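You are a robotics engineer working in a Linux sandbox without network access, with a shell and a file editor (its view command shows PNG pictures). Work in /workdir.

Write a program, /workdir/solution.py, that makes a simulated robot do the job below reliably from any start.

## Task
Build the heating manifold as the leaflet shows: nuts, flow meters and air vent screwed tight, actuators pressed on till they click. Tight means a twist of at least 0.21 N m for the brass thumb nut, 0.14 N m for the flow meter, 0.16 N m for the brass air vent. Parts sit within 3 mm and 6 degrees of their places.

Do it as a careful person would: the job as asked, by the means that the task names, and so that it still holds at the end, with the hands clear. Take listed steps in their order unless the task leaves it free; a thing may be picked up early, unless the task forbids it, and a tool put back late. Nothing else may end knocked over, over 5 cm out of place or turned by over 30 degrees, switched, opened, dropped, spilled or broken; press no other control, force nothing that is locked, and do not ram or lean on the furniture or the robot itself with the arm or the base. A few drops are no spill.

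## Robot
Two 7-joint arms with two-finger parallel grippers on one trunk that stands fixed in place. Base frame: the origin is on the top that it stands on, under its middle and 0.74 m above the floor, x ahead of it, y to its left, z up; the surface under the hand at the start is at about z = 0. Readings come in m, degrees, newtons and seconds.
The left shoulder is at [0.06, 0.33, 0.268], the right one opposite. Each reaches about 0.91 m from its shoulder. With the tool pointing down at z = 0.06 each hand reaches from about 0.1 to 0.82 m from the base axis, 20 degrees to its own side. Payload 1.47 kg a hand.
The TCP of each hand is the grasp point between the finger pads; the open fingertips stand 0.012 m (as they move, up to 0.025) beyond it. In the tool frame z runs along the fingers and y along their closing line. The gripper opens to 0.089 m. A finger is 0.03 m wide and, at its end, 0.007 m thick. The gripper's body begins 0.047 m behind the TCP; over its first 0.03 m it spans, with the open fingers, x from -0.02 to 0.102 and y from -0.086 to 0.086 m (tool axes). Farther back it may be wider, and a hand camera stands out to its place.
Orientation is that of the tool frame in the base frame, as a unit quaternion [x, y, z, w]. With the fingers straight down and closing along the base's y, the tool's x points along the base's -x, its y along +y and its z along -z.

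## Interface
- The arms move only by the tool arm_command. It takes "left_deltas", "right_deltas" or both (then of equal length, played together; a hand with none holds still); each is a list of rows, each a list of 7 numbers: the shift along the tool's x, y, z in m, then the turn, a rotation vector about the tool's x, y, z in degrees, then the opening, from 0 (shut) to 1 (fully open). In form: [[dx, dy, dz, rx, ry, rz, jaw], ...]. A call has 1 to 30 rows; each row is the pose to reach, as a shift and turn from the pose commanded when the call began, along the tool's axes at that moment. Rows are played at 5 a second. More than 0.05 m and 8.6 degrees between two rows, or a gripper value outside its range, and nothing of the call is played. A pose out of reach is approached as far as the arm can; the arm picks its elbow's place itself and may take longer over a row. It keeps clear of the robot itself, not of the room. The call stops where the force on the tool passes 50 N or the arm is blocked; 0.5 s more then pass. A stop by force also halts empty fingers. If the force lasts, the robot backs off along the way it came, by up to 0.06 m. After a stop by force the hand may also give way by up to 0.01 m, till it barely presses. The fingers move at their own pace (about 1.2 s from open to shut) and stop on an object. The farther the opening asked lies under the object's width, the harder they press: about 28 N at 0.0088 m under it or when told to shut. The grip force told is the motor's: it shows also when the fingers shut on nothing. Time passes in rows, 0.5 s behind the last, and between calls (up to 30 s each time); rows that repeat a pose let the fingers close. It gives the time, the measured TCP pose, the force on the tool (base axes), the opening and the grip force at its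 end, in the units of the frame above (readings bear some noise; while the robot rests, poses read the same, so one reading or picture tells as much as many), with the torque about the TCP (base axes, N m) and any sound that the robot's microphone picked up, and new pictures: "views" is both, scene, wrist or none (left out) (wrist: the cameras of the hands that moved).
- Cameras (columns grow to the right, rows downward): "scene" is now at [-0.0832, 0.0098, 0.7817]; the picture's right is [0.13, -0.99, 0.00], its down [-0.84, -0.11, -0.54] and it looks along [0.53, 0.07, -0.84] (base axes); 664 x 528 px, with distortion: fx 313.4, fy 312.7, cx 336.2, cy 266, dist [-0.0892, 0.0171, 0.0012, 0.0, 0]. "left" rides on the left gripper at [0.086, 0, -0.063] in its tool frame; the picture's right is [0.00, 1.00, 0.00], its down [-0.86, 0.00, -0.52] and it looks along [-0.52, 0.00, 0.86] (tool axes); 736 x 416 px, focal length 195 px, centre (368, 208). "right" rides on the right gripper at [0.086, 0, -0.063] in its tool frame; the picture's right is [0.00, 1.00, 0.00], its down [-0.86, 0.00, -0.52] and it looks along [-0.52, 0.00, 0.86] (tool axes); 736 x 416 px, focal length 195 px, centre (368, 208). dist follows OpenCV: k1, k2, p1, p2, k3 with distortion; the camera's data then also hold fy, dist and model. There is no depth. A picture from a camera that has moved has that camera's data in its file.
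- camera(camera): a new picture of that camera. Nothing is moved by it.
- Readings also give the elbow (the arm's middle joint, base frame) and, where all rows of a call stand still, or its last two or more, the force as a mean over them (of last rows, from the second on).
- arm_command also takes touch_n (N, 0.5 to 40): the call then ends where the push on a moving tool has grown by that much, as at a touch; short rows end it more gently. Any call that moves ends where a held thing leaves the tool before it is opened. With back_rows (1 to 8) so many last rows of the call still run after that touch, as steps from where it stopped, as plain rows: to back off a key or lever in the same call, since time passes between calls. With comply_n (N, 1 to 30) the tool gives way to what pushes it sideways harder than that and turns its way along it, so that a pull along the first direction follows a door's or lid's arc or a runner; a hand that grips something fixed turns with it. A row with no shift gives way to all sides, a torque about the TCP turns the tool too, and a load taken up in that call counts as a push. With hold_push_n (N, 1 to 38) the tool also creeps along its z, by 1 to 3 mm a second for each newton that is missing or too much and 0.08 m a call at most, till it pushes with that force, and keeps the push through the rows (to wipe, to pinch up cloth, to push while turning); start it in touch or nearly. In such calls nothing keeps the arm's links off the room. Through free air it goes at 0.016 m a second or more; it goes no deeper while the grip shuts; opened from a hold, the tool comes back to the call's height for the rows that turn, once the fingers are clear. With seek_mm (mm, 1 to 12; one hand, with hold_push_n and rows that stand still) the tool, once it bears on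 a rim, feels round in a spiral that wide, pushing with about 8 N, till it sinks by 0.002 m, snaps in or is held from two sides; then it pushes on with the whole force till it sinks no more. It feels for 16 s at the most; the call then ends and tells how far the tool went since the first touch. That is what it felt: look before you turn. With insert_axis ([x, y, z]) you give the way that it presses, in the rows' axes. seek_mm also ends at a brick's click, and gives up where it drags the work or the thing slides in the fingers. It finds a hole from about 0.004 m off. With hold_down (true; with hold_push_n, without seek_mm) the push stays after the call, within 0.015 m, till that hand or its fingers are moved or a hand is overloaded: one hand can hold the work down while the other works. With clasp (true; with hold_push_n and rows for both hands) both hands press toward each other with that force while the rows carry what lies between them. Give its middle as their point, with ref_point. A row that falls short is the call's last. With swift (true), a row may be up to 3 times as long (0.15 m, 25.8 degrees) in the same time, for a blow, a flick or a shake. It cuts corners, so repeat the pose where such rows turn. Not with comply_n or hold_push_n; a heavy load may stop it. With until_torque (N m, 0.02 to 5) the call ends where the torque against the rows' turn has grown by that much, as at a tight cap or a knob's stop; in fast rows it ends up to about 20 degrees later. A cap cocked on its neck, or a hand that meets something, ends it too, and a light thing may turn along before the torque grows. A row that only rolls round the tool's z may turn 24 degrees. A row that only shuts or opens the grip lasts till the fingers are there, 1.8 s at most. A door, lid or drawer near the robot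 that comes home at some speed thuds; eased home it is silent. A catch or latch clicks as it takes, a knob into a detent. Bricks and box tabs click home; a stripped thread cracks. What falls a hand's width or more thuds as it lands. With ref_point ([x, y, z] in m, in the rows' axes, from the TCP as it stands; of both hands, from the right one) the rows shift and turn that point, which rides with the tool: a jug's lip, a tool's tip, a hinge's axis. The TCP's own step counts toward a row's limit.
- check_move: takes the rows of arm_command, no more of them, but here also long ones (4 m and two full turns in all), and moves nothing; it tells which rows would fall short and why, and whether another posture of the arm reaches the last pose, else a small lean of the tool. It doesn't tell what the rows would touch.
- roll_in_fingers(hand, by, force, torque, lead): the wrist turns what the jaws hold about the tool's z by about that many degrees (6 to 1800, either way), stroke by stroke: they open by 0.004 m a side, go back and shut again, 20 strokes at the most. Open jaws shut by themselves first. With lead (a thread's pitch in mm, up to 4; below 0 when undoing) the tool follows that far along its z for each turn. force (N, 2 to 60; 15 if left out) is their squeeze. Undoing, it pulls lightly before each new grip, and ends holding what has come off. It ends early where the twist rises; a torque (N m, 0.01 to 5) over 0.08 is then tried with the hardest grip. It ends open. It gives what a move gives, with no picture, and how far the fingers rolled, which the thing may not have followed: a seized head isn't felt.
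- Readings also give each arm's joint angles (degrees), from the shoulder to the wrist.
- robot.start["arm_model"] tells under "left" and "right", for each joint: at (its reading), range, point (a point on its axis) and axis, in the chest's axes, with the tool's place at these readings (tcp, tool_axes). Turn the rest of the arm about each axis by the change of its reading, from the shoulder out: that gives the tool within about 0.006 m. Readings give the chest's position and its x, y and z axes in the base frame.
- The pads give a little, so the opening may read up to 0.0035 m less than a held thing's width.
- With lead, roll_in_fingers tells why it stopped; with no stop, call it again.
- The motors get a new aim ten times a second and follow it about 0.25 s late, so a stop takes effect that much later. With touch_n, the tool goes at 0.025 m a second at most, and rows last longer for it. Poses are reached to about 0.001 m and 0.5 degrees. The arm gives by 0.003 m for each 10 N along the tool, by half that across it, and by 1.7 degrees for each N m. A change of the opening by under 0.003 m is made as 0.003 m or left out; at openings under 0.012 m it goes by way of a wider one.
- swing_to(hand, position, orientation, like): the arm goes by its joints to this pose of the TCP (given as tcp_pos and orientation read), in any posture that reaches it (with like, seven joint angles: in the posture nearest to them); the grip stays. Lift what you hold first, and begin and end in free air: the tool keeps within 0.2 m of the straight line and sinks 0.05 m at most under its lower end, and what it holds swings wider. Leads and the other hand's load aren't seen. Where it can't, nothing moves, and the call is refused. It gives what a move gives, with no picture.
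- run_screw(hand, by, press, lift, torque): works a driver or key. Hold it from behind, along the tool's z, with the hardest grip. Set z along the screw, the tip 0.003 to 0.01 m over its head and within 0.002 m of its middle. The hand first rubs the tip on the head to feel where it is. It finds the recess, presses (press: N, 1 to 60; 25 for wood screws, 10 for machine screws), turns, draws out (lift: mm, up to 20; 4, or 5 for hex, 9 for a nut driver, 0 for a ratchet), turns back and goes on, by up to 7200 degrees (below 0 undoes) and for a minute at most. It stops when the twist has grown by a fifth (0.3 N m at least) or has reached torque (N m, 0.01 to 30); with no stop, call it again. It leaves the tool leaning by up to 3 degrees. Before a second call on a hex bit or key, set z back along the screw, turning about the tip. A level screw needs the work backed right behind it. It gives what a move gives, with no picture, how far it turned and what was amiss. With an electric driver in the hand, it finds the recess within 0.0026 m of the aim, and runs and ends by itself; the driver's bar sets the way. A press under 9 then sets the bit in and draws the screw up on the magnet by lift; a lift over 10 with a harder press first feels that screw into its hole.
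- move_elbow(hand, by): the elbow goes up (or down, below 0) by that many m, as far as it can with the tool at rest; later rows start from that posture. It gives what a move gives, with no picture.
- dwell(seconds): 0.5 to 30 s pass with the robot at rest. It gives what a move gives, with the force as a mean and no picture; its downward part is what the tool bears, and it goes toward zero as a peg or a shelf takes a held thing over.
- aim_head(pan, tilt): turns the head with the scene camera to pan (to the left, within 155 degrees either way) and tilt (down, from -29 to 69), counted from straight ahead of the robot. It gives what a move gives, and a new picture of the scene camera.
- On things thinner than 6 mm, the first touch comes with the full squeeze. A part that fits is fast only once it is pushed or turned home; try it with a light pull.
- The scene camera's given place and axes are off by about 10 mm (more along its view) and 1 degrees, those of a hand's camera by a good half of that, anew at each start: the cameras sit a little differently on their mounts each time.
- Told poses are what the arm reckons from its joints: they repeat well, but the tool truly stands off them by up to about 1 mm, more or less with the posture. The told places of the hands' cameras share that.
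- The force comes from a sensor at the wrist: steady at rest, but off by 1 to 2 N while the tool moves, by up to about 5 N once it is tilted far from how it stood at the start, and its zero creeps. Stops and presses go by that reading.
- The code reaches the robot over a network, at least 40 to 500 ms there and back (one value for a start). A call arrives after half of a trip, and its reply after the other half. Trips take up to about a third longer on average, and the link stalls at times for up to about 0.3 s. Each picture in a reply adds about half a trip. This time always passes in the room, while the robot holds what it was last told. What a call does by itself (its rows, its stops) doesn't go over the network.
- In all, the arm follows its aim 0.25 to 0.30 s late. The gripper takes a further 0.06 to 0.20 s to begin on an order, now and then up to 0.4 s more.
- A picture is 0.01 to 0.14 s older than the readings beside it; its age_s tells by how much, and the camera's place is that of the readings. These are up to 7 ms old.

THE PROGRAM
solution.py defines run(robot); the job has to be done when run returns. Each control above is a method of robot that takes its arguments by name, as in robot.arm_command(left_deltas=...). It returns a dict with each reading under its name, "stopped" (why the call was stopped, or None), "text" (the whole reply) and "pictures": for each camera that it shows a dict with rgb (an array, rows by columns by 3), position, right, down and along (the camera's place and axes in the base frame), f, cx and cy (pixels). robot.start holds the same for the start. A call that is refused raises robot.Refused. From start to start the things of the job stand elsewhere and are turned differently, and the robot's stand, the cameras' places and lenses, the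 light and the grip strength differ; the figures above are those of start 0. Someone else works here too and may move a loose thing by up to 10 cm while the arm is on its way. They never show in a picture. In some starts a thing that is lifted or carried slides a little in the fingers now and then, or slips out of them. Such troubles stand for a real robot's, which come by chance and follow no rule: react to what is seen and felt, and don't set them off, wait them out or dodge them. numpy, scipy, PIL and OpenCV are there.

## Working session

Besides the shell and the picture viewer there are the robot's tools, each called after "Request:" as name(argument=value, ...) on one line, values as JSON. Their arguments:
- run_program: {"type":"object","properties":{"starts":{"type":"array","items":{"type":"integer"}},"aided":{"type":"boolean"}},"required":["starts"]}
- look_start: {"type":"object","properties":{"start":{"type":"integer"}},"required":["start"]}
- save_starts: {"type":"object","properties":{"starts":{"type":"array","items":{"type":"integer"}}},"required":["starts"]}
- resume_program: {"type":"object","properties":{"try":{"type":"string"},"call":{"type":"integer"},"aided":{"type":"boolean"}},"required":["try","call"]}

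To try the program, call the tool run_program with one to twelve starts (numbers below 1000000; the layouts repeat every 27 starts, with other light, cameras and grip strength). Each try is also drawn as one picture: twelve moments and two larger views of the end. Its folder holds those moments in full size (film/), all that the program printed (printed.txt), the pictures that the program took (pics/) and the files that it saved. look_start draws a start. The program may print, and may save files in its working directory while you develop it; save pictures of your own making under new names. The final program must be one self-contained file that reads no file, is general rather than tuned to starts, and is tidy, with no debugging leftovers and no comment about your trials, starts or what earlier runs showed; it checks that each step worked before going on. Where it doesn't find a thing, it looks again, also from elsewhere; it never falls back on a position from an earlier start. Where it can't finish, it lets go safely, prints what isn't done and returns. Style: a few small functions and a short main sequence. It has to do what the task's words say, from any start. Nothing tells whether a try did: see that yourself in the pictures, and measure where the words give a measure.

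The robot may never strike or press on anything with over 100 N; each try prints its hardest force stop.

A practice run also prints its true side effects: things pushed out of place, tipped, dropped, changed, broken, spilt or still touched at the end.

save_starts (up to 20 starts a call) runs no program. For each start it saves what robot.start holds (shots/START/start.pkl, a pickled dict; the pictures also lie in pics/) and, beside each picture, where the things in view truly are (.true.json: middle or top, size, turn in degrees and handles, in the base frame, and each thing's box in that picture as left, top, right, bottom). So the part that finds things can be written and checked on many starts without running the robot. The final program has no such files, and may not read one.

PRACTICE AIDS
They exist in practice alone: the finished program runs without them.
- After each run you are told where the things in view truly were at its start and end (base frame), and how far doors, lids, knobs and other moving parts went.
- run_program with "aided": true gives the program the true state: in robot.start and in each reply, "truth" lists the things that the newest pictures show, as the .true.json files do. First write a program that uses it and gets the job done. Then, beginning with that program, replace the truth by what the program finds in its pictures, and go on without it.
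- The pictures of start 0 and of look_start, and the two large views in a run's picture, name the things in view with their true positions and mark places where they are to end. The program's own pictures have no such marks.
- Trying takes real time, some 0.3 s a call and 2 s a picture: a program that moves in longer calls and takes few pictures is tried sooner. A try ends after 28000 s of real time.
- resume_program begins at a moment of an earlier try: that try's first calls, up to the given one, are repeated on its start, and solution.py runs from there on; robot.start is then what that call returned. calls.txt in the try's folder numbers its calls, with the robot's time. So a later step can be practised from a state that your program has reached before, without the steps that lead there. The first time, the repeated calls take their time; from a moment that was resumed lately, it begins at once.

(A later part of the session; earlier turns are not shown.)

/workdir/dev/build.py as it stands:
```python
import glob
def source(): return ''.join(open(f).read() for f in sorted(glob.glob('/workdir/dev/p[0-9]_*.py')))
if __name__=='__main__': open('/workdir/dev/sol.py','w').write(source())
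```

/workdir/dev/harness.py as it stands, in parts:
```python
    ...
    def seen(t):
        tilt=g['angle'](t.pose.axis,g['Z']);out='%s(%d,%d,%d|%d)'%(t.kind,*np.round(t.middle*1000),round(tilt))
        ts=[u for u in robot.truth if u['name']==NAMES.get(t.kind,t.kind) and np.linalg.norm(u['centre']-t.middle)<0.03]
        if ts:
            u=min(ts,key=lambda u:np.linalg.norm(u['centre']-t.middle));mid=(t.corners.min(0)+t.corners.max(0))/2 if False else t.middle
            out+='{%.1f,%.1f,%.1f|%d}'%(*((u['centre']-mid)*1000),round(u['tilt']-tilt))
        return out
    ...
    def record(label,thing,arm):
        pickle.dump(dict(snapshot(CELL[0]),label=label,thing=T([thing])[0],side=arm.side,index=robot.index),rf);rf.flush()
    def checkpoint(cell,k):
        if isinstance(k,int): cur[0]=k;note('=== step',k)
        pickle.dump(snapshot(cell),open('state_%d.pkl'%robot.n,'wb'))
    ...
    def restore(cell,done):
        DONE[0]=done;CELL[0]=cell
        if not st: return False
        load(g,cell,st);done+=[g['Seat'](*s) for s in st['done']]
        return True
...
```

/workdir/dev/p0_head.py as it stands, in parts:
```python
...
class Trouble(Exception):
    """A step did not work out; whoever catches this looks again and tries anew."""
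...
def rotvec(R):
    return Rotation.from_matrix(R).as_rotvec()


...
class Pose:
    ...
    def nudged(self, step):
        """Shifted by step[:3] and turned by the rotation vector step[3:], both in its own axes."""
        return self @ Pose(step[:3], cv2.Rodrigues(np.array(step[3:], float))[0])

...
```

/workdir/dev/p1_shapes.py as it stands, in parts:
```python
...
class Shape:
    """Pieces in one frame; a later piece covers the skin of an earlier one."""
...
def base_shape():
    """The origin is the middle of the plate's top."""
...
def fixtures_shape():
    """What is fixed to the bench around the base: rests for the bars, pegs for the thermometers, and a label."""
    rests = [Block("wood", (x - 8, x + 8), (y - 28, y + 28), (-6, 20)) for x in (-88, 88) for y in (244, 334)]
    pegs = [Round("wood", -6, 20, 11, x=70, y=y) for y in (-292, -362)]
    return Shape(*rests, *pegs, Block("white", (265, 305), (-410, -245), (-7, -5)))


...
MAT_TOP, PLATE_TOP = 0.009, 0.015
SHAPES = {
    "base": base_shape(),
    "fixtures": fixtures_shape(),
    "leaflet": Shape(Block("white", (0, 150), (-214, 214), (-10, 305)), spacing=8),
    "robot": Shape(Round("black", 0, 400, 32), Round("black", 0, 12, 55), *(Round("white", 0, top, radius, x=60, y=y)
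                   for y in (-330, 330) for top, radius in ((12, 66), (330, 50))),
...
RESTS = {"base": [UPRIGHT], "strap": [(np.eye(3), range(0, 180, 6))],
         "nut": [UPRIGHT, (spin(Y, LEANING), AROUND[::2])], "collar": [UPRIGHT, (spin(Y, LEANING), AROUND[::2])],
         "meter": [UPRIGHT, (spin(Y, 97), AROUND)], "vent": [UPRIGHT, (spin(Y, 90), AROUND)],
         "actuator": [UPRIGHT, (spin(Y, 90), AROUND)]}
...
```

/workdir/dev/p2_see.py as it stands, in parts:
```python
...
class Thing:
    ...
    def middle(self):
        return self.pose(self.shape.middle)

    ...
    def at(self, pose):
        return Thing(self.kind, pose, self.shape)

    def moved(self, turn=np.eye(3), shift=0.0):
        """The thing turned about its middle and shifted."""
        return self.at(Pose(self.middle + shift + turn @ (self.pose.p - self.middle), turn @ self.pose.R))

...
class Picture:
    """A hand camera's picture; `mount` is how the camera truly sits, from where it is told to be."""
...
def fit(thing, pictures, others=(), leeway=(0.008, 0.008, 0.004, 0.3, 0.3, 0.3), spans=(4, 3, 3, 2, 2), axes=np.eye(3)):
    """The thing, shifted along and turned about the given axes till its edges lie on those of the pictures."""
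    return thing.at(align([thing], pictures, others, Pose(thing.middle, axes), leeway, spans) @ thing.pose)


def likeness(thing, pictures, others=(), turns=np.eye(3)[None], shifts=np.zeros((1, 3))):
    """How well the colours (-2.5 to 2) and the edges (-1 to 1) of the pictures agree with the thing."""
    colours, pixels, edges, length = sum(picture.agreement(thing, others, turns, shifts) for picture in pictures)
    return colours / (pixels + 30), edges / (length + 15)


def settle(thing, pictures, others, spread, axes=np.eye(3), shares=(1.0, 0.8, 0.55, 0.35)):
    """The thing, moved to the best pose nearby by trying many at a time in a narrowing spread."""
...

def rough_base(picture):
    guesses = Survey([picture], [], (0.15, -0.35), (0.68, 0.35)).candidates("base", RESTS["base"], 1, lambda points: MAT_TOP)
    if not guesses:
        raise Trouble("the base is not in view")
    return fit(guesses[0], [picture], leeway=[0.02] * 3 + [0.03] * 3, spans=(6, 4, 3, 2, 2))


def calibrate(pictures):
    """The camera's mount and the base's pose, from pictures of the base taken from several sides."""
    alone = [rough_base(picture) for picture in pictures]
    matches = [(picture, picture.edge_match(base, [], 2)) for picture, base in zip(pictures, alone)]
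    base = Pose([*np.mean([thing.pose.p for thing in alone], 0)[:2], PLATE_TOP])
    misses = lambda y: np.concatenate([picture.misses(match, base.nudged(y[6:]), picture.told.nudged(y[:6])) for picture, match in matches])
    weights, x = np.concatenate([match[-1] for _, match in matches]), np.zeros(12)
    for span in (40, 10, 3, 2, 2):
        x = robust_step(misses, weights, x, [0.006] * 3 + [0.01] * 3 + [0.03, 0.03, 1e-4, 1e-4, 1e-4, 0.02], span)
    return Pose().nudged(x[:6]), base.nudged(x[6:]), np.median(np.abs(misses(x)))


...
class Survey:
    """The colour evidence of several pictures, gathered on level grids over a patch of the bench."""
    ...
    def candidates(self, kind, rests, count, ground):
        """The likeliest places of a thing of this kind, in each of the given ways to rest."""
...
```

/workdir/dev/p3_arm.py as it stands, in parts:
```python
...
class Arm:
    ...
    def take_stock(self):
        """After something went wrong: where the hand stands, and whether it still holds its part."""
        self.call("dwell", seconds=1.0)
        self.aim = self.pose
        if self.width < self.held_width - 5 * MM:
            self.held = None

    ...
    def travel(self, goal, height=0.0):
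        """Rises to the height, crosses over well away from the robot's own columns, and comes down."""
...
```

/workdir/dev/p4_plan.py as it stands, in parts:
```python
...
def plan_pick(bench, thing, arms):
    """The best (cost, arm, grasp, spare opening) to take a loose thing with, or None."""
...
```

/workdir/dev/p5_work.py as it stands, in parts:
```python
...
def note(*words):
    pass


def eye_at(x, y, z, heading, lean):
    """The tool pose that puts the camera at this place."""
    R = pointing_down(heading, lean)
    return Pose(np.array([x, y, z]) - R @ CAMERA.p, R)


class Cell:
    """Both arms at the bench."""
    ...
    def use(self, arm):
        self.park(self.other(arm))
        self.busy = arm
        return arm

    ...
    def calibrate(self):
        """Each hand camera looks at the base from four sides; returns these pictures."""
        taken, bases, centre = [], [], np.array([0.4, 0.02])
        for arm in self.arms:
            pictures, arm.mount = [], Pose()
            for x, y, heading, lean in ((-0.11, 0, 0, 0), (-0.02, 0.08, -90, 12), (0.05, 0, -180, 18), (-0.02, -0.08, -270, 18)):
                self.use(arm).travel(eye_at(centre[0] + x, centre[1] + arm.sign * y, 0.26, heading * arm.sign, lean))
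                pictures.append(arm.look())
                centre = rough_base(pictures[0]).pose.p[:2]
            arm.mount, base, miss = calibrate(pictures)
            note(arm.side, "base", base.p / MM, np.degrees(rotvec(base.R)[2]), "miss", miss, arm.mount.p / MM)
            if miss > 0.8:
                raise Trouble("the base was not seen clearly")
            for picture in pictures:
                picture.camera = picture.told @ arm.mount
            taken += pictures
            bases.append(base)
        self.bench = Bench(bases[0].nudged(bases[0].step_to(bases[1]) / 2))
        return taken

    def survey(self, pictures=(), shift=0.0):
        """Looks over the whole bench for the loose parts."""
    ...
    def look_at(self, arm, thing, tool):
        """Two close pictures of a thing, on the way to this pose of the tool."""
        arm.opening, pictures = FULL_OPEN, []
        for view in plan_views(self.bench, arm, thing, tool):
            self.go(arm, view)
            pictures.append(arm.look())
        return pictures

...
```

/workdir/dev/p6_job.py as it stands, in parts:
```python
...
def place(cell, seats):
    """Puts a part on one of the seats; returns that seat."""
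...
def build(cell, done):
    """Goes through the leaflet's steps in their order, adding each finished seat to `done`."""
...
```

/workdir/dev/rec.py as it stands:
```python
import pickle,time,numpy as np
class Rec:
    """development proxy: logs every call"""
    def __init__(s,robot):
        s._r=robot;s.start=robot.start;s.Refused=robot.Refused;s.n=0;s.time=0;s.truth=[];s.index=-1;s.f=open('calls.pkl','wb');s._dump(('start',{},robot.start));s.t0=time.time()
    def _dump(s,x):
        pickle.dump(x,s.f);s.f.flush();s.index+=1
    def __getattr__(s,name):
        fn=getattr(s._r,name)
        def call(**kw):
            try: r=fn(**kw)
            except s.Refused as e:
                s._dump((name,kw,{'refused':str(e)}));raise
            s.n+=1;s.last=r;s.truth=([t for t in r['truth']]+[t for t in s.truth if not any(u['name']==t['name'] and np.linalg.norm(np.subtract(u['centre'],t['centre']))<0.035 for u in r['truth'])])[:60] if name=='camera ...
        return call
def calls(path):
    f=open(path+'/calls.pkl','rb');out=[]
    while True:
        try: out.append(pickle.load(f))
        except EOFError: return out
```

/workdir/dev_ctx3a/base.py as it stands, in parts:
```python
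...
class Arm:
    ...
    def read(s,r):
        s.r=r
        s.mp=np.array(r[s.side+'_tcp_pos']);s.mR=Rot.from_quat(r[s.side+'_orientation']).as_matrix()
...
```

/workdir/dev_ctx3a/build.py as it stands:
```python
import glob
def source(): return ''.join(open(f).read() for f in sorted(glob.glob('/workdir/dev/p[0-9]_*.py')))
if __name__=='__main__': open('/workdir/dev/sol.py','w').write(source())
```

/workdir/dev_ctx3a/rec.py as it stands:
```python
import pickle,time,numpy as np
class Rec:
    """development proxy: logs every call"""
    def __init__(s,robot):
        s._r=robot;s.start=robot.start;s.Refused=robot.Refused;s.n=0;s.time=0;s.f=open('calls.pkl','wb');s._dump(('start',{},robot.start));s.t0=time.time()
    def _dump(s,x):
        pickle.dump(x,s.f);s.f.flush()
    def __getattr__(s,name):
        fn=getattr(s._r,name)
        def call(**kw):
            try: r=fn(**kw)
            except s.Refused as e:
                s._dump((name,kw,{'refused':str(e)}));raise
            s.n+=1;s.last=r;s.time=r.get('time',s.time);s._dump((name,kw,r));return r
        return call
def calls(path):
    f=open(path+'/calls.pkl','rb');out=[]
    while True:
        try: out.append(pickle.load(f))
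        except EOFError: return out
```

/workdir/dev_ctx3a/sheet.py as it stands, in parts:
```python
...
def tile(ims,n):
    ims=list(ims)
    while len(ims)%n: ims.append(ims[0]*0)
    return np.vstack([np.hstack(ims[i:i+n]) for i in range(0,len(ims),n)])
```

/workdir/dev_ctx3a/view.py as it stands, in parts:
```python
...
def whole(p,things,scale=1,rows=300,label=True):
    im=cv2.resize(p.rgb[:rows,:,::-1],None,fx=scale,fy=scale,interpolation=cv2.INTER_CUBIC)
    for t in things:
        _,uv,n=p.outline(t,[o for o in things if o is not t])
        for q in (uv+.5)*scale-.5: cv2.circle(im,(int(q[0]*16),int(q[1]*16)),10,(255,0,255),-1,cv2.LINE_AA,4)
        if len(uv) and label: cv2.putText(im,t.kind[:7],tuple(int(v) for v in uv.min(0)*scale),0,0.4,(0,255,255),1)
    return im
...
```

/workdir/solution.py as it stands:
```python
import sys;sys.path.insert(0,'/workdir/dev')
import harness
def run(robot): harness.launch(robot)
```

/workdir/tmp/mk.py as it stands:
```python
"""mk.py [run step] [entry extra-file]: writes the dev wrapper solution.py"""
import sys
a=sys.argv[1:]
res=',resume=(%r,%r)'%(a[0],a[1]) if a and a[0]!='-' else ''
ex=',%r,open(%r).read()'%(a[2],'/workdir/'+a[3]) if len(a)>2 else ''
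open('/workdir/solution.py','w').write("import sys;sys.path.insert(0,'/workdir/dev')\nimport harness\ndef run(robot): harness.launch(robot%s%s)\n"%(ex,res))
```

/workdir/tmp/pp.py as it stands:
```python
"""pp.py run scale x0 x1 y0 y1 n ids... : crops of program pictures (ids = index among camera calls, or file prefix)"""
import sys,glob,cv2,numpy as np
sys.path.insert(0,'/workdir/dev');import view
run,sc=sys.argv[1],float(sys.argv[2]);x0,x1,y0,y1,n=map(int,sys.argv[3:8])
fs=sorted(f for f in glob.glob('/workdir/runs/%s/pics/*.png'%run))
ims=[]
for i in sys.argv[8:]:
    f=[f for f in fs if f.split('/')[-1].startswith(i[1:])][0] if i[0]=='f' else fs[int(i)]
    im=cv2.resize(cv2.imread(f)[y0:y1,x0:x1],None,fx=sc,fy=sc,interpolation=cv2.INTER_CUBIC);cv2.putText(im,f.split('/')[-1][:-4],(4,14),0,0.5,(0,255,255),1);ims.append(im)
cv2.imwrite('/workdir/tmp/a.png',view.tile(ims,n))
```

```bash
cd /workdir; for s in 1 2; do echo == $s; cut -c1-330 runs/018_start$s/notes.txt; done
```

```text
== 1
[14 28s] left base [407.5,0.2,15.0] 0.151 miss 0.334 [0.4,-5.6,2.3]
[24 56s] right base [407.8,0.0,15.0] -0.235 miss 0.332 [5.1,-0.5,0.9]
[54 120s] found blue bar(407,245,49|2){1.0,-0.1,2.0|-2} red bar(373,365,47|2){1.1,-0.3,0.7|-1} strap(195,103,11|6){0.4,-0.1,0.6|-2} strap(264,-184,13|3){1.1,0.0,0.8|-1} actuator(262,-329,30|90){-0.3,0.5,0.2|0} actuator(188,-248,24|72){1.9,-0.4,1.1|0} actuator(436,-417,30|90){1.5,-0.3,0.1|0} blue thermometer(302,-239,25|0){0.5,-0
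[54 120s] === step 0
[58 147s] take red bar(372,365,47|0){1.5,-0.5,1.3|1} left tool 0.00391 cost -20 spare 0.016
[64 157s] hold red bar(372,366,117|0){1.3,-1.3,0.9|1} [1.88,-0.06] 32
[66 161s] hold red bar(453,1,93|0){-0.5,-2.1,0.9|1} [1.91,-0.2] 32
[66 161s] track [-1.18,-0.1] -0.0289 base [406.5,0.1] [0.87,0.49]
[68 166s] poke [0.0,0.0] -1.22 [1.04,-0.39] [0.1,0.1,-4.4]
[74 172s] track [0.52,-0.62] 0.112 base [407.0,-0.7] [0.95,0.63]
[74 172s] confirm red bar(452,-1,60|0){0.9,-1.0,0.5|0} [0.33,0.11,0.0] 0.00143 [1.6,0.44] 34.9 best [0.62,0.02,0.58] 2.07 36.8
[74 172s] === step 1
[78 178s] take blue bar(409,245,51|3){-1.2,-0.3,0.3|-3} left tool 3.22 cost -20 spare 0.016
[84 187s] hold blue bar(408,248,120|3){-1.1,-0.6,0.8|-1} [1.75,0.0] 32
[86 191s] hold blue bar(361,-1,95|0){0.6,1.7,1.1|1} [1.78,0.0] 32
[86 191s] track [0.5,0.16] 0.0427 base [407.5,-0.5] [0.09,0.32]
[88 196s] poke [0.0,0.0] -0.00106 [0.02,-0.47] [0.1,0.4,-4.7]
[94 202s] track [0.78,1.1] 0.0636 base [408.3,0.7] [0.61,0.61]
[94 202s] confirm blue bar(364,-1,60|0){-0.6,0.8,0.5|0} [1.32,0.38,0.0] -0.00495 [1.8,0.5] 43.4 best [-0.06,-0.21,-0.05] 0.614 43
[94 202s] === step 2
[101 218s] take strap(264,-185,13|3){0.7,0.5,0.8|-1} right tool 3.25 cost -7 spare 0.016
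[107 228s] hold strap(263,-183,84|3){0.0,0.3,0.2|-1} [1.72,0.46] 20
[109 231s] hold strap(408,89,120|0){0.1,-0.3,0.6|2} [1.9,0.38] 20
[109 231s] track [-0.11,-0.37] -0.449 base [407.5,0.3] [0.64,0.58] [1.33,0.39] [1.54,0.46]
[111 236s] poke [0.0,0.0] -0.904 [0.07,-0.21] [-0.2,-0.1,0.0]
[117 242s] track [0.03,0.88] 0.0486 base [407.6,1.2] [0.91,0.53] [1.09,0.43] [1.61,0.48]
[117 242s] confirm strap(408,88,80|0){-0.4,-0.1,0.1|0} [0.42,-1.05,-0.13] -0.0449 [0.92,0.49] 11.2 best [0.3,-2.6,-57.4] 0.000178 26
[117 242s] === step 3
[122 256s] take strap(195,103,11|6){0.1,-0.0,0.8|-2} left tool 6.04 cost 7.5 spare 0.016
[128 265s] hold strap(197,106,80|6){0.9,-0.1,1.6|-2} [1.93,0.53] 20.3
[130 270s] hold strap(407,-87,118|0){0.1,-0.3,1.8|4} [1.99,0.5] 20.3
[130 270s] track [0.34,-1.06] 0.291 base [407.5,0.1] [0.42,0.54] [1.19,0.41] [1.6,0.43]
[132 275s] poke [0.0,0.0] -0.609 [0.88,-0.94] [0.6,0.2,0.1]
[138 281s] track [0.02,0.57] 0.0901 base [407.3,0.7] [0.87,0.53] [1.17,0.45] [1.64,0.44]
[138 281s] confirm strap(408,-88,80|0){0.1,-0.9,0.1|0} [0.35,-0.82,-0.07] 0.173 [1.03,0.55] 13.8 best [0.9,-0.2,2.0] 1.67 15.3
[138 281s] === step 4
[143 294s] take nut(389,-215,16|0){-0.2,0.3,0.0|0} right tool 0.00162 cost 0 spare 0.016
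[149 304s] hold nut(389,-215,86|0){-0.0,-0.0,-0.1|0} [1.69,0.38] 27.5
[151 307s] hold nut(408,88,125|0){0.1,-0.4,-0.8|1} [1.55,0.38] 27.5
[151 307s] track [0.78,-1.07] -0.464 base [407.4,-0.4] [0.46,0.65] [1.41,0.42] [1.45,0.44]
[153 311s] poke [0.0,0.0] 5.76 [-0.13,0.16] [-0.1,0.4,0.5]
[159 317s] track [-0.1,0.12] 0.0235 base [407.3,-0.2] [0.52,0.64] [1.26,0.45] [1.39,0.44]
[159 317s] confirm nut(408,88,100|0){-0.0,0.1,0.1|0} [0.19,0.17,-0.07] 4.32e-13 [0.32,0.57] 1.9 best [0.62,-0.18,0.72] 1.79 1.74
[162 386s] roll [408.6,88.8,120.2]  | fingers rolled: 1010.0 | strokes: 7
[163 448s] roll [407.9,88.0,117.6]  | fingers rolled: 900.0 | strokes: 6
[164 484s] roll [407.5,87.8,116.9]  | fingers rolled: 283.0 | strokes: 4 | stopped: the twist at the wrist rose to the torque asked for
[165 527s] roll [407.9,88.1,115.3]  | fingers rolled: 117.0 | strokes: 6 | stopped: the twist at the wrist rose to the torque asked for
[167 529s] === step 5
[175 549s] take nut(284,95,16|0){1.4,-0.0,0.1|0} left tool 0.000475 cost 0 spare 0.016
[181 559s] hold nut(283,95,86|0){2.3,-1.3,-0.0|0} [1.57,0.44] 27.2
[183 562s] hold nut(406,-88,124|0){2.4,-1.3,0.9|0} [1.63,0.46] 27.2
[183 562s] track [-0.3,-0.62] 0.379 base [406.5,-0.9] [1.37,0.58] [1.18,0.41] [1.3,0.42]
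[185 565s] poke [0.0,0.0] 15 [0.33,0.76] [0.5,1.7,-1.3]
[187 568s] poke [1.5,0.0] 16.9 [0.73,-1.24] [0.4,1.2,0.7]
[189 572s] poke [-1.5,0.0] 5.14 [0.23,1.06] [1.8,0.8,0.1]
[195 578s] track [-0.11,-0.19] -0.0605 base [406.4,-1.0] [1.01,0.58] [1.11,0.44] [1.42,0.43]
[195 578s] confirm nut(407,-89,100|0){1.3,0.9,0.0|0} [0.27,0.16,-0.04] -5.03e-13 [0.27,0.52] 0.448 best [-0.3,1.5,-0.25] 9.44 2.49
[198 646s] roll [408.1,-88.7,121.1]  | fingers rolled: 920.0 | strokes: 6
[199 708s] roll [408.1,-88.5,119.5]  | fingers rolled: 930.0 | strokes: 6
[200 744s] roll [408.2,-87.6,119.1]  | fingers rolled: 309.0 | strokes: 4 | stopped: the twist at the wrist rose to the torque asked for
[201 776s] roll [407.6,-87.8,118.6]  | fingers rolled: 59.0 | strokes: 4 | stopped: the twist at the wrist rose to the torque asked for
[203 779s] === step 6
[208 794s] take meter(216,-83,19|97){-0.4,-0.2,-1.4|4} right tool 0.00383 cost 75 spare 0.016
[214 804s] hold meter(216,-83,90|97){-0.4,-0.2,-1.9|4} [1.02,0.3] 25.6
[220 818s] pass meter(270,13,121|48){-0.3,1.7,0.3|5} -> meter(271,14,120|52){-0.5,1.1,0.8|1} [1.18,0.29]
[223 824s] forces [0.0,0.9,0.2]
[227 832s] hold meter(270,14,120|52){-0.4,0.9,1.0|1} [1.31,0.19] 19.5
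[231 838s] hold meter(450,49,136|0){-0.3,-0.1,1.3|1} [1.61,0.23] 19.5
[231 838s] track [0.13,0.85] -0.131 base [406.5,-0.1] [1.24,0.45] [1.03,0.43] [0.85,0.41]
[233 841s] poke [0.5,5.0] 8.74 [1.1,4.7] [0.6,0.3,0.3]
[235 844s] poke [0.0,0.0] 3.34 [1.52,-1.08] [0.5,0.4,0.7]
[241 852s] track [0.48,-0.09] 0.093 base [407.0,-0.2] [0.99,0.67] [1.02,0.42] [0.78,0.53]
[241 852s] confirm meter(452,49,117|0){0.9,-0.6,-0.1|0} [0.77,-0.03,0.07] 5.93e-14 [0.32,0.44] 2.88 best [-3.3,-0.1,1.2] 12.6 3.07
[244 917s] roll [452.7,47.8,124.7]  | fingers rolled: 910.0 | strokes: 6
[245 941s] roll [453.0,48.2,123.7]  | fingers rolled: 139.0 | strokes: 3 | stopped: the twist at the wrist rose to the torque asked for
[246 953s] roll [453.0,48.3,123.5]  | fingers rolled: 1.0 | strokes: 2 | stopped: the twist at the wrist rose to the torque asked for
[248 956s] === step 7
[253 970s] take meter(245,-499,9|97){-1.2,-0.9,2.4|0} right tool 0.155 cost 75 spare 0.016
[259 980s] hold meter(246,-499,79|97){-1.5,-0.2,1.4|0} [0.55,0.32] 25.6
[266 1000s] pass meter(270,13,122|48){-0.4,0.3,3.3|0} -> meter(271,12,124|49){-0.7,0.8,1.0|-1} [1.29,0.31]
[269 1006s] forces [0.4,0.6,-0.2]
[275 1016s] hold meter(270,13,123|49){-0.1,0.3,1.6|-1} [1.42,0.24] 20
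[279 1021s] hold meter(451,1,136|0){-0.0,-0.6,1.2|1} [1.73,0.22] 20
[279 1021s] track [-0.49,-0.73] 0.125 base [406.5,-1.1] [1.11,0.56] [0.93,0.46] [0.97,0.29]
[281 1024s] poke [0.3,5.0] 9.03 [0.7,4.5] [0.2,0.6,0.3]
[283 1027s] poke [0.0,0.0] 3.83 [1.16,-0.26] [3.0,-0.4,-0.8]
[289 1035s] track [0.5,-0.37] -0.00133 base [407.0,-1.4] [0.95,0.6] [1.05,0.43] [0.26,0.29]
[289 1035s] confirm meter(452,-2,117|0){0.8,-0.3,-0.0|0} [0.04,0.02,0.02] -2.41e-13 [0.39,0.44] 3.46 best [-0.54,-0.02,-0.15] 3.62 3.31
[292 1101s] roll [452.2,-1.5,124.2]  | fingers rolled: 920.0 | strokes: 6
[293 1124s] roll [452.5,-1.5,122.7]  | fingers rolled: 134.0 | strokes: 3 | stopped: the twist at the wrist rose to the torque asked for
[294 1136s] roll [452.6,-1.4,122.6]  | fingers rolled: 1.0 | strokes: 2 | stopped: the twist at the wrist rose to the torque asked for
[296 1139s] === step 8
[296 1139s] TROUBLE no meter was found that can be taken
[300 1145s] === step 8
[300 1145s] TROUBLE no meter was found that can be taken
[304 1151s] === step 8
[304 1151s] TROUBLE no meter was found that can be taken
[308 1158s] === step 8
[308 1158s] TROUBLE no meter was found that can be taken
[308 1158s] end real 2572 cpu 44
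== 2
[12 26s] left base [407.2,-50.8,15.0] -0.14 miss 0.321 [1.6,-1.0,-3.5]
[22 54s] right base [407.7,-50.2,15.0] 0.25 miss 0.312 [-1.3,-0.7,-2.1]
[50 115s] found red bar(426,286,51|1){0.0,0.6,0.5|-1} blue bar(231,181,46|0){0.5,0.1,0.8|3} strap(195,-147,11|6){0.9,0.3,0.9|-2} actuator(403,-343,34|0){-0.2,0.3,1.4|0} strap(219,46,12|5){0.5,0.1,0.7|0} actuator(594,-386,30|90){-0.8,-1.0,0.1|0} actuator(445,-279,30|90){-0.4,0.3,0.4|0} red thermometer(511,-473,25|0){-0.1,-0.8,0.5
[50 115s] === step 0
[54 142s] take red bar(427,287,52|0){-0.8,0.4,-0.5|0} left tool 0.404 cost -20 spare 0.016
[60 152s] hold red bar(425,286,121|0){-0.4,-0.2,-1.0|0} [1.59,0.19] 32
[62 156s] hold red bar(452,-50,95|0){1.0,0.1,-1.1|1} [1.58,0.19] 32
[62 156s] track [-0.29,0.15] -0.276 base [407.1,-50.1] [0.71,0.54]
[64 161s] poke [0.0,0.0] 1.13 [0.57,0.01] [-0.4,-0.4,-5.5]
[70 166s] track [0.39,-0.56] -0.104 base [407.5,-50.6] [0.87,0.63]
[70 166s] confirm red bar(453,-50,61|0){0.5,-1.2,0.5|0} [-1.07,-0.01,0.0] 0.0105 [1.7,0.51] 41.5 best [0.07,0.11,1.64] 0.651 43.8
[70 166s] === step 1
[74 172s] take blue bar(232,181,45|3){-0.4,0.4,2.0|0} left tool 3.09 cost 1 spare 0.016
[80 181s] hold blue bar(230,180,114|3){-0.2,0.3,2.7|0} [1.46,0.13] 32
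[82 186s] hold blue bar(361,-51,94|0){0.6,0.4,2.4|1} [1.56,0.1] 32
[82 186s] track [-0.1,-0.13] 0.0281 base [407.4,-50.7] [0.15,0.3]
[84 191s] poke [0.0,0.0] -1.65 [0.34,-0.6] [0.4,0.3,-4.8]
[90 197s] track [-0.32,0.2] 0.12 base [407.1,-50.4] [0.38,0.58]
[90 197s] confirm blue bar(362,-51,61|0){1.4,0.1,0.5|0} [0.77,-0.51,0.0] -0.0354 [1.49,0.42] 31.8 best [0.8,-1.57,1.02] 0.544 38.9
[90 197s] === step 2
[94 202s] take strap(218,45,14|5){1.2,0.7,-1.0|0} left tool 5.43 cost -7 spare 0.016
[100 212s] hold strap(213,46,84|5){2.5,2.1,-1.3|0} [1.57,0.46] 20
[102 215s] hold strap(407,37,119|0){2.5,0.3,-1.4|2} [1.9,0.44] 20
[102 215s] track [-0.29,0.2] -0.0187 base [406.8,-50.2] [1.24,0.63] [1.16,0.38] [1.43,0.44]
[104 220s] poke [0.0,0.0] 1.11 [0.71,-0.45] [-1.3,0.2,0.5]
[110 227s] track [0.01,-0.47] -0.0259 base [406.8,-50.7] [1.11,0.58] [1.44,0.43] [1.39,0.39]
[110 227s] confirm strap(407,37,80|0){1.7,-0.1,-0.1|0} [0.19,-0.2,0.07] -0.527 [0.96,0.57] 13.8 best [-0.53,-0.23,1.39] 3.82 13.7
[110 227s] === step 3
[116 242s] take strap(196,-147,11|5){0.0,0.0,0.6|-1} right tool 11.3 cost 14.5 spare 0.016
[122 252s] hold strap(203,-145,81|4){-0.3,-0.4,0.6|0} [1.64,0.4] 20
[124 255s] hold strap(407,-139,120|0){-0.6,-0.9,1.1|1} [1.84,0.32] 20
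[124 255s] track [0.55,0.16] 0.272 base [406.9,-50.6] [0.57,0.42] [1.51,0.41] [1.42,0.34]
[126 260s] poke [0.0,0.0] -1.52 [0.44,0.06] [-0.1,0.0,0.1]
[132 266s] track [0.41,-0.39] -0.0587 base [407.4,-50.9] [0.93,0.49] [1.55,0.44] [1.41,0.41]
[132 266s] confirm strap(407,-138,80|0){-0.1,-0.9,-0.1|0} [-0.27,0.84,0.07] 0.315 [0.98,0.58] 14.3 best [-0.21,0.21,0.32] 0.555 15.3
[132 266s] === step 4
[136 271s] take nut(237,-64,16|0){0.7,-0.4,0.0|0} right tool 0.00285 cost 0 spare 0.016
[142 281s] hold nut(237,-63,86|0){-0.1,-0.6,-0.4|0} [1.66,0.41] 27.6
[144 284s] hold nut(408,38,125|0){0.4,-0.1,0.3|0} [1.65,0.45] 27.6
[144 284s] track [0.94,0.35] 0.0281 base [408.4,-50.6] [0.69,0.53] [1.54,0.48] [1.26,0.39]
[146 287s] poke [0.0,0.0] 15.3 [0.35,0.99] [0.0,0.2,-0.4]
[148 290s] poke [1.5,0.0] 7.17 [-0.25,0.49] [-3.1,0.4,1.7]
[154 296s] track [0.1,0.27] -0.18 base [408.2,-50.3] [0.57,0.55] [1.42,0.47] [1.22,0.39]
[154 296s] confirm nut(408,38,100|0){-0.3,0.0,0.0|0} [-0.14,0.27,-0.02] 1.26e-13 [0.3,0.57] 1.42 best [-0.2,1.1,-78.0] 0.000248 3.56
[157 364s] roll [407.8,37.6,120.6] ] | fingers rolled: 1010.0 | strokes: 7
[158 426s] roll [407.9,37.7,117.7] ] | fingers rolled: 900.0 | strokes: 6
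[159 461s] roll [407.8,38.1,116.8] ] | fingers rolled: 259.0 | strokes: 4 | stopped: the twist at the wrist rose to the torque asked for
[160 473s] roll [408.0,38.2,116.6] ] | fingers rolled: 1.0 | strokes: 2 | stopped: the twist at the wrist rose to the torque asked for
[162 475s] === step 5
[166 480s] take nut(271,-292,16|0){0.2,-0.3,-0.1|0} right tool 12 cost 15.6 spare 0.016
[172 489s] hold nut(279,-288,86|0){0.2,-0.1,-0.8|0} [1.43,0.54] 28.1
[174 492s] hold nut(409,-137,124|0){0.2,-0.8,-0.1|0} [1.36,0.55] 28.1
[174 492s] track [0.0,0.69] 0.491 base [407.4,-49.6] [0.34,0.49] [1.4,0.23] [1.43,0.42]
[176 495s] poke [0.0,0.0] 5.75 [0.2,-0.3] [0.2,0.1,0.7]
[182 501s] track [-0.42,-0.35] -0.193 base [407.3,-50.0] [0.71,0.58] [1.36,0.44] [1.34,0.4]
[182 501s] confirm nut(407,-138,100|0){0.6,0.0,0.0|0} [-0.17,-0.06,-0.01] -2.39e-14 [0.2,0.5] -1.28 best [-0.38,0.19,-0.21] 10.2 1.61
[182 501s] TROUBLE the nut does not sit on its seat
[186 507s] === step 5
[190 510s] TROUBLE no nut was found that can be taken
[194 521s] === step 5
[194 521s] TROUBLE no nut was found that can be taken
[198 532s] === step 5
[198 532s] TROUBLE no nut was found that can be taken
[198 532s] end real 1079 cpu 54
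```

```bash
cd /workdir; df -h . | tail -1; du -sh runs
cat tmp/cal3.py; cat tmp/find1.py; cat dev/data.py; ls runs/018_start4/pics; python3 tmp/pp.py 018_start4 0.7 0 736 0 416 2 -4 -3 -2 -1
```

```text
/dev/vda        252G  2.4G   79G   3% /
815M	runs
import sys;sys.path.insert(0,'/workdir/dev')
import build,view,cv2,numpy as np
exec(build.source())
from rec import calls
cs=calls('/workdir/runs/010_start0')
pics=[Picture(r['pictures'][kw['camera']],0.0888,Pose()) for n,kw,r in cs if n=='camera']
ims=[]
for p in pics:
    b=rough_base(p)
    print(np.round(b.pose.p,4),np.round(np.degrees(rotvec(b.pose.R)),1),likeness(b,[p]))
    ims.append(view.whole(p,[b],1,416))
cv2.imwrite('a.png',view.tile(ims,2))
for k in (0,4):
    m,b,miss=calibrate(pics[k:k+4]);print(m.p*1000,np.degrees(rotvec(m.R)),b.p,np.degrees(rotvec(b.R)),miss)
import sys,time;sys.path.insert(0,'dev')
import build;exec(build.source())
from data import *;from view import *
cal=pickle.load(open('tmp/cal.pkl','rb'))
def load(run):
    S,T=survey(run)
    ps=[Picture(d,FULL_OPEN,Pose(*cal[run,side][:2])) for side in S for d in S[side]]
    return ps,Bench(Pose(*cal[run,'left'][2:])),T
NAMES={'red flow bar':'red bar','blue return bar':'blue bar','clamp strap':'strap','red lock collar':'collar','brass thumb nut':'nut','flow meter':'meter','brass air vent':'vent','white actuator':'actuator'}
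def report(bench,ps,T,full=False):
    print('missing',bench.missing());used=[]
    for t in bench.loose:
        tr=[u for u in T if NAMES.get(u['name'],u['name'])==t.kind];u=min(tr,key=lambda u:np.linalg.norm(u['centre']-t.middle)) if tr else None
        oth=bench.others(t);e=np.linalg.norm(t.middle-u['centre']) if u else 1;dt=abs(angle(t.pose.axis,Z)-u['tilt']) if u else 0
        if full or e>0.003 or dt>6: print('  %-17s'%t.kind,np.round(t.middle*1000).astype(int),'tilt %3d'%angle(t.pose.axis,Z),'col %.2f edge %.2f'%tuple(np.ravel(likeness(t,best_views(t,ps,oth),oth))),*( ('err',np.round((t.middle-u['centre'])*1000,1),u['tilt']) if u else ()))
if __name__=='__main__':
  for run in sys.argv[1:]:
    ps,bench,T=load(run)
    t0=time.time();c=Cell.__new__(Cell);c.bench=bench;c.arms=[]
    c.search(ps,bench.low,bench.high);print(run,round(time.time()-t0,1));report(bench,ps,T)
    pickle.dump([(t.kind,t.pose.p,t.pose.R) for t in bench.loose],open('tmp/found_%s.pkl'%run,'wb'))
import sys;sys.path.insert(0,'/workdir/dev')
from rec import calls
import pickle,numpy as np
def survey(run):
    """{side:[picture dicts]}, truth things (merged)"""
    out={'left':[],'right':[]};truth=[]
    for name,kw,r in calls('/workdir/runs/'+run):
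        if name=='camera': out[kw['camera']].append(r['pictures'][kw['camera']])
        if name in('camera','start'):
            for t in r.get('truth') or []:
                if not any(t['name']==u['name'] and np.linalg.norm(np.subtract(t['centre'],u['centre']))<0.004 for u in truth): truth.append(t)
    return out,truth
000_left.json
000_left.png
000_right.json
000_right.png
000_scene.json
000_scene.png
007_left.json
007_left.png
011_left.json
011_left.png
014_left.json
014_left.png
016_left.json
016_left.png
021_right.json
021_right.png
025_right.json
025_right.png
028_right.json
028_right.png
030_right.json
030_right.png
```

View /workdir/tmp/a.png

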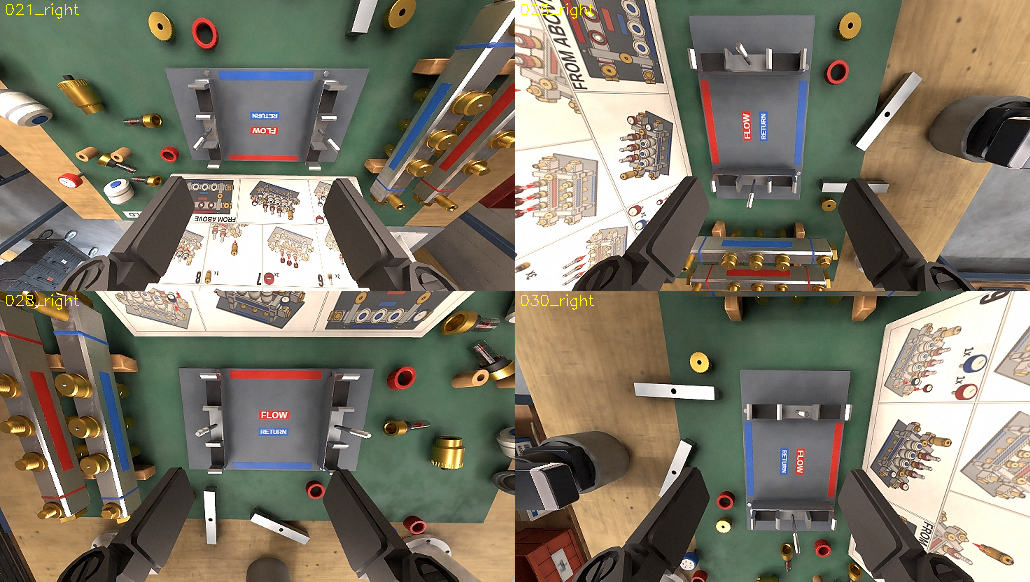

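```bash
cd /workdir; cat > tmp/cal4.py <<'E'
import sys;sys.path.insert(0,'/workdir/dev')
import build,view,cv2,numpy as np
exec(build.source())
from rec import calls
cs=calls('/workdir/runs/'+sys.argv[1])
pics=[Picture(r['pictures'][kw['camera']],0.0888,Pose()) for n,kw,r in cs if n=='camera'][:8]
ims=[]
for p in pics:
    g=Survey([p], [], (0.15, -0.35), (0.68, 0.35)).candidates("base", RESTS["base"], 1, lambda points: MAT_TOP)[0]
    b=rough_base(p)
    print(np.round(g.pose.p*1000),np.round(b.pose.p*1000,1),np.round(np.degrees(rotvec(b.pose.R)),1),np.round(np.ravel(likeness(b,[p])),2))
    ims.append(view.whole(p,[b],1,330)[:,150:600])
cv2.imwrite('tmp/a.png',view.tile(ims[4:],2))
for k in (0,4):
    m,b,miss=calibrate(pics[k:k+4]);print(m.p*1000,np.degrees(rotvec(m.R)),b.p,np.degrees(rotvec(b.R)),miss)
E
python3 tmp/cal4.py 018_start4
```

```text
[360.  -5.  15.] [363.4  -7.7   6.3] [ 0.3 -0.1 -0.1] [1.65 0.66]
[351. -11.  15.] [349.9  -9.3   5.6] [ 0.  -0.3 -0.4] [1.57 0.47]
[357.   4.  15.] [355.    7.8   4.1] [-0.4  0.4 -0.2] [1.56 0.66]
[366.  10.  15.] [366.   12.4   4.9] [ 0.1  0.2 -0.3] [1.45 0.45]
[345.  25.  15.] [345.7  25.3  15.1] [-0.2  0.1 -0.2] [1.33 0.31]
[348.   7.  15.] [350.6   7.3  11.3] [ 0.4  1.8 -0.4] [1.47 0.33]
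[354. -23.  15.] [354.2 -21.2  11.7] [-0.5  0.2 -0.5] [1.44 0.3 ]
[354.   7.  15.] [356.5  10.9  15.9] [ 0.6 -0.2 -0.7] [1.49 0.35]
[  8.31259786  -0.77189825 -10.58368982] [-0.05513596 -0.10043662 -0.41524814] [ 0.35774431 -0.00041708  0.01499442] [-2.76605640e-05 -4.43213444e-05  1.23623152e-01] 0.4505585802088907
[-2.75992192  2.99937951  3.02326352] [-0.44256507 -0.43436629  0.04719552] [0.35175715 0.0055778  0.01499815] [ 2.04914303e-05 -2.93655923e-05 -5.07640165e-01] 1.4463370632273573
```

View /workdir/tmp/a.png

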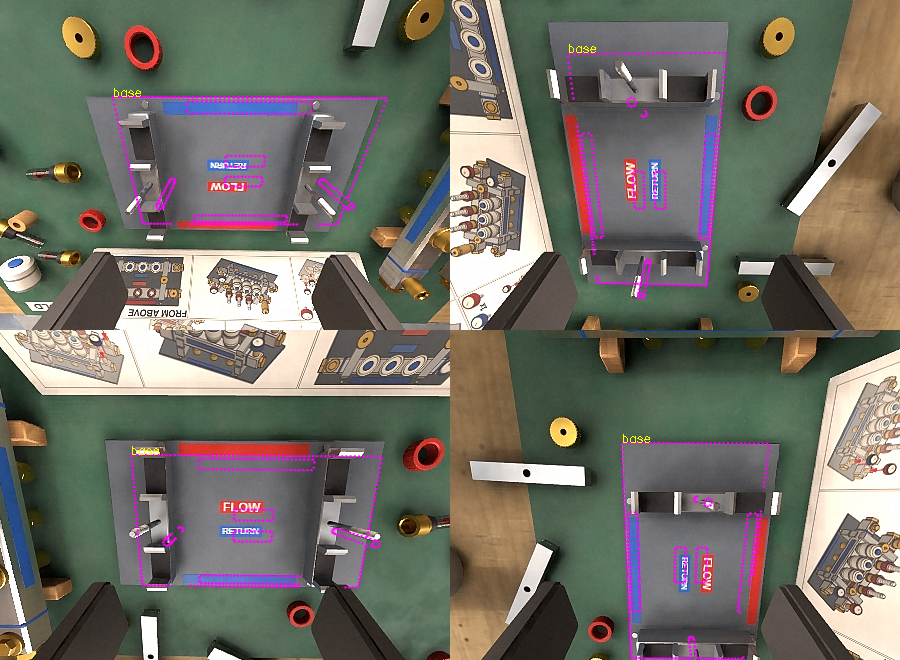

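```bash
cd /workdir; python3 - <<'E'
p='dev/p2_see.py';s=open(p).read()
a=s.index('def rough_base');b=s.index('def calibrate')
s=s[:a]+'''def rough_base(picture):
    """Where the base seems to stand in one picture, whose camera may sit well off its told place."""
    guesses = Survey([picture], [], (0.15, -0.35), (0.68, 0.35)).candidates("base", RESTS["base"], 1, lambda points: MAT_TOP)
    if not guesses:
        raise Trouble("the base is not in view")
    shifts = np.stack(np.meshgrid(*[np.arange(-30, 31, 5) * MM] * 3), -1).reshape(-1, 3)
    stripes = guesses[0].at(guesses[0].pose)
    stripes.shape = SHAPES["stripes"]
    best = np.argsort(likeness(stripes, [picture], [], np.eye(3)[None], shifts)[0])[-3:]
    fits = [fit(settle(guesses[0].moved(shift=shift), [picture], [], [0.003] * 3 + [0.008] * 3), [picture],
                leeway=[0.02] * 3 + [0.03] * 3, spans=(4, 3, 2, 2)) for shift in shifts[best]]
    return max(fits, key=lambda base: likeness(base, [picture])[1][0])


'''+s[b:]
s=s.replace('''    stripes = guesses[0].at(guesses[0].pose)
    stripes.shape = SHAPES["stripes"]
''','''    stripes = Thing("stripes", guesses[0].pose)
''')
open(p,'w').write(s)
p='dev/p1_shapes.py';s=open(p).read()
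s=s.replace('''    "fixtures": fixtures_shape(),''','''    "stripes": Shape(*(piece for piece in base_shape().pieces if piece.look in ("red", "blue"))),
    "fixtures": fixtures_shape(),''')
open(p,'w').write(s)
E
cat > tmp/cal5.py <<'E'
import sys,time;sys.path.insert(0,'/workdir/dev')
import build,view,cv2,numpy as np
exec(build.source())
from rec import calls
rng=np.random.default_rng(1)
for run in sys.argv[1:]:
  cs=calls('/workdir/runs/'+run)
  ds=[r['pictures'][kw['camera']] for n,kw,r in cs if n=='camera'][:8]
  for k in (0,4):
    t0=time.time()
    m,b,miss=calibrate([Picture(d,0.0888,Pose()) for d in ds[k:k+4]]);print(run,k,np.round(m.p*1000,1),np.round(np.degrees(rotvec(m.R)),2),np.round(b.p*1000,1),round(miss,2),'t %.1f'%(time.time()-t0))
    for trial in range(4):
        err=Pose().nudged(np.r_[rng.normal(size=3)*[.008,.008,.012],rng.normal(size=3)*0.012])
        ps=[Picture(d,0.0888,Pose()) for d in ds[k:k+4]]
        for p in ps: p.told=p.camera=p.told@m@err.inv()
        m2,b2,miss=calibrate(ps)
        print('    ',np.round(err.p*1000),np.round((m2.p-err.p)*1000,1),np.round((b2.p-b.p)*1000,1),round(miss,2)) if np.linalg.norm(m2.p-err.p)>0.0006 else 0
E
python3 tmp/cal5.py 018_start4 018_start0 018_start1 018_start2
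```

```text
018_start4 0 [  7.8  -0.9 -10.7] [-0.05  0.   -0.47] [357.7  -0.4  15. ] 0.34 t 2.2
     [3. 7. 4.] [ 1.   0.4 -0. ] [-0.  0.  0.] 0.35
     [-4.  5.  4.] [ 0.6 -0.4  0. ] [-0. -0.  0.] 0.35
     [-6. -1. -6.] [ 0.8 -0.4  0.1] [0. 0. 0.] 0.36
     [-6. -2.  0.] [1.8 0.2 0.1] [0. 0. 0.] 0.34
018_start4 4 [ 0.1  4.2 20.2] [ 0.25 -0.65 -0.52] [ 3.582e+02 -2.000e-01  1.500e+01] 0.29 t 2.3
018_start0 0 [  2.1  -3.4 -10.9] [-0.17 -0.36  0.24] [407.9  50.2  15. ] 0.29 t 2.2
     [5. 7. 4.] [ 1.1 -0.2 -0.1] [0.1 0.1 0. ] 0.3
     [  0.   2. -12.] [ 0.9  0.1 -0.1] [0.1 0.1 0. ] 0.3
     [  2.   6. -20.] [ 1.3 -0.6 -0. ] [ 0.1  0.1 -0. ] 0.29
018_start0 4 [ 0.4  0.2 -9.4] [-0.43  0.57  0.27] [407.8  49.8  15. ] 0.32 t 2.2
     [-6.  6.  3.] [ 0.1 -0.6 -0. ] [-0.  0.  0.] 0.32
     [-1. -4.  9.] [-1.3  0.2 -0. ] [-0. -0.  0.] 0.32
     [ 7.  5. -8.] [-0.6 -0.4  0. ] [ 0. -0. -0.] 0.32
     [ 7.  2. -1.] [ 0.8 -0.1 -0. ] [-0.  0.  0.] 0.34
018_start1 0 [ 0.4 -5.7  2.3] [ 0.12 -0.41 -0.19] [4.075e+02 3.000e-01 1.500e+01] 0.33 t 2.1
018_start1 4 [ 5.  -0.5  0.9] [0.52 0.37 0.08] [407.8   0.   15. ] 0.34 t 2.1
     [ 12. -12. -30.] [1.  0.2 0.1] [-0.  0. -0.] 0.34
018_start2 0 [ 1.5 -1.3 -3.5] [-0.38 -0.16  0.36] [407.2 -50.8  15. ] 0.32 t 2.0
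     [ -9.   1. -26.] [ 0.7 -0.3  0.2] [ 0. -0. -0.] 0.31
     [-5.  2.  8.] [ 0.8 -0.4  0.1] [-0. -0. -0.] 0.3
018_start2 4 [-1.  -1.  -2.1] [ 0.   -0.3  -0.22] [407.6 -50.2  15. ] 0.31 t 2.2
     [-13.   7.  -7.] [ 0.4  0.5 -0.1] [ 0.  0. -0.] 0.32
     [  4.   1. -11.] [ 0.7 -0.8  0.1] [ 0.  0. -0.] 0.32
```

```bash
cd /workdir; python3 - <<'E'
p='dev/p5_work.py';s=open(p).read()
s=s.replace('''for x, y, heading, lean in ((-0.11, 0, 0, 0), (-0.02, 0.08, -90, 12), (0.05, 0, -180, 18), (-0.02, -0.08, -270, 18)):
                self.use(arm).travel(eye_at(centre[0] + x, centre[1] + arm.sign * y, 0.26, heading * arm.sign, lean))''',
'''for x, y, z, heading, lean in ((-0.12, 0, 0.3, 0, 0), (-0.02, 0.08, 0.21, -90, 12), (0.04, 0, 0.26, -180, 18), (-0.02, -0.08, 0.2, -270, 18)):
                self.use(arm).travel(eye_at(centre[0] + x, centre[1] + arm.sign * y, z, heading * arm.sign, lean))''')
open(p,'w').write(s)
E
cat > tmp/gather.py <<'E'

def gather(robot):
    cell = Cell(robot); restore(cell, [])
    cell.survey(cell.calibrate())
    bench = cell.bench
    checkpoint(cell, 0)
    jobs = []
    for thing in bench.loose:
        plan = plan_pick(bench, thing, cell.arms)
        if plan is None:
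            note("noplan", seen(thing))
            continue
        jobs.append((plan[1].side, thing.middle[1], plan[1], thing, plan[2]))
    for _, _, arm, thing, grasp in sorted(jobs, key=lambda job: job[:2]):
        try:
            cell.look_at(cell.use(arm), thing, thing.pose @ grasp.pose)
            record("look", thing, arm)
        except Trouble as trouble:
            note("TROUBLE", seen(thing), arm.side, trouble)
            arm.take_stock()
E
python3 tmp/mk.py - - gather tmp/gather.py
```

```text
(no output)
```

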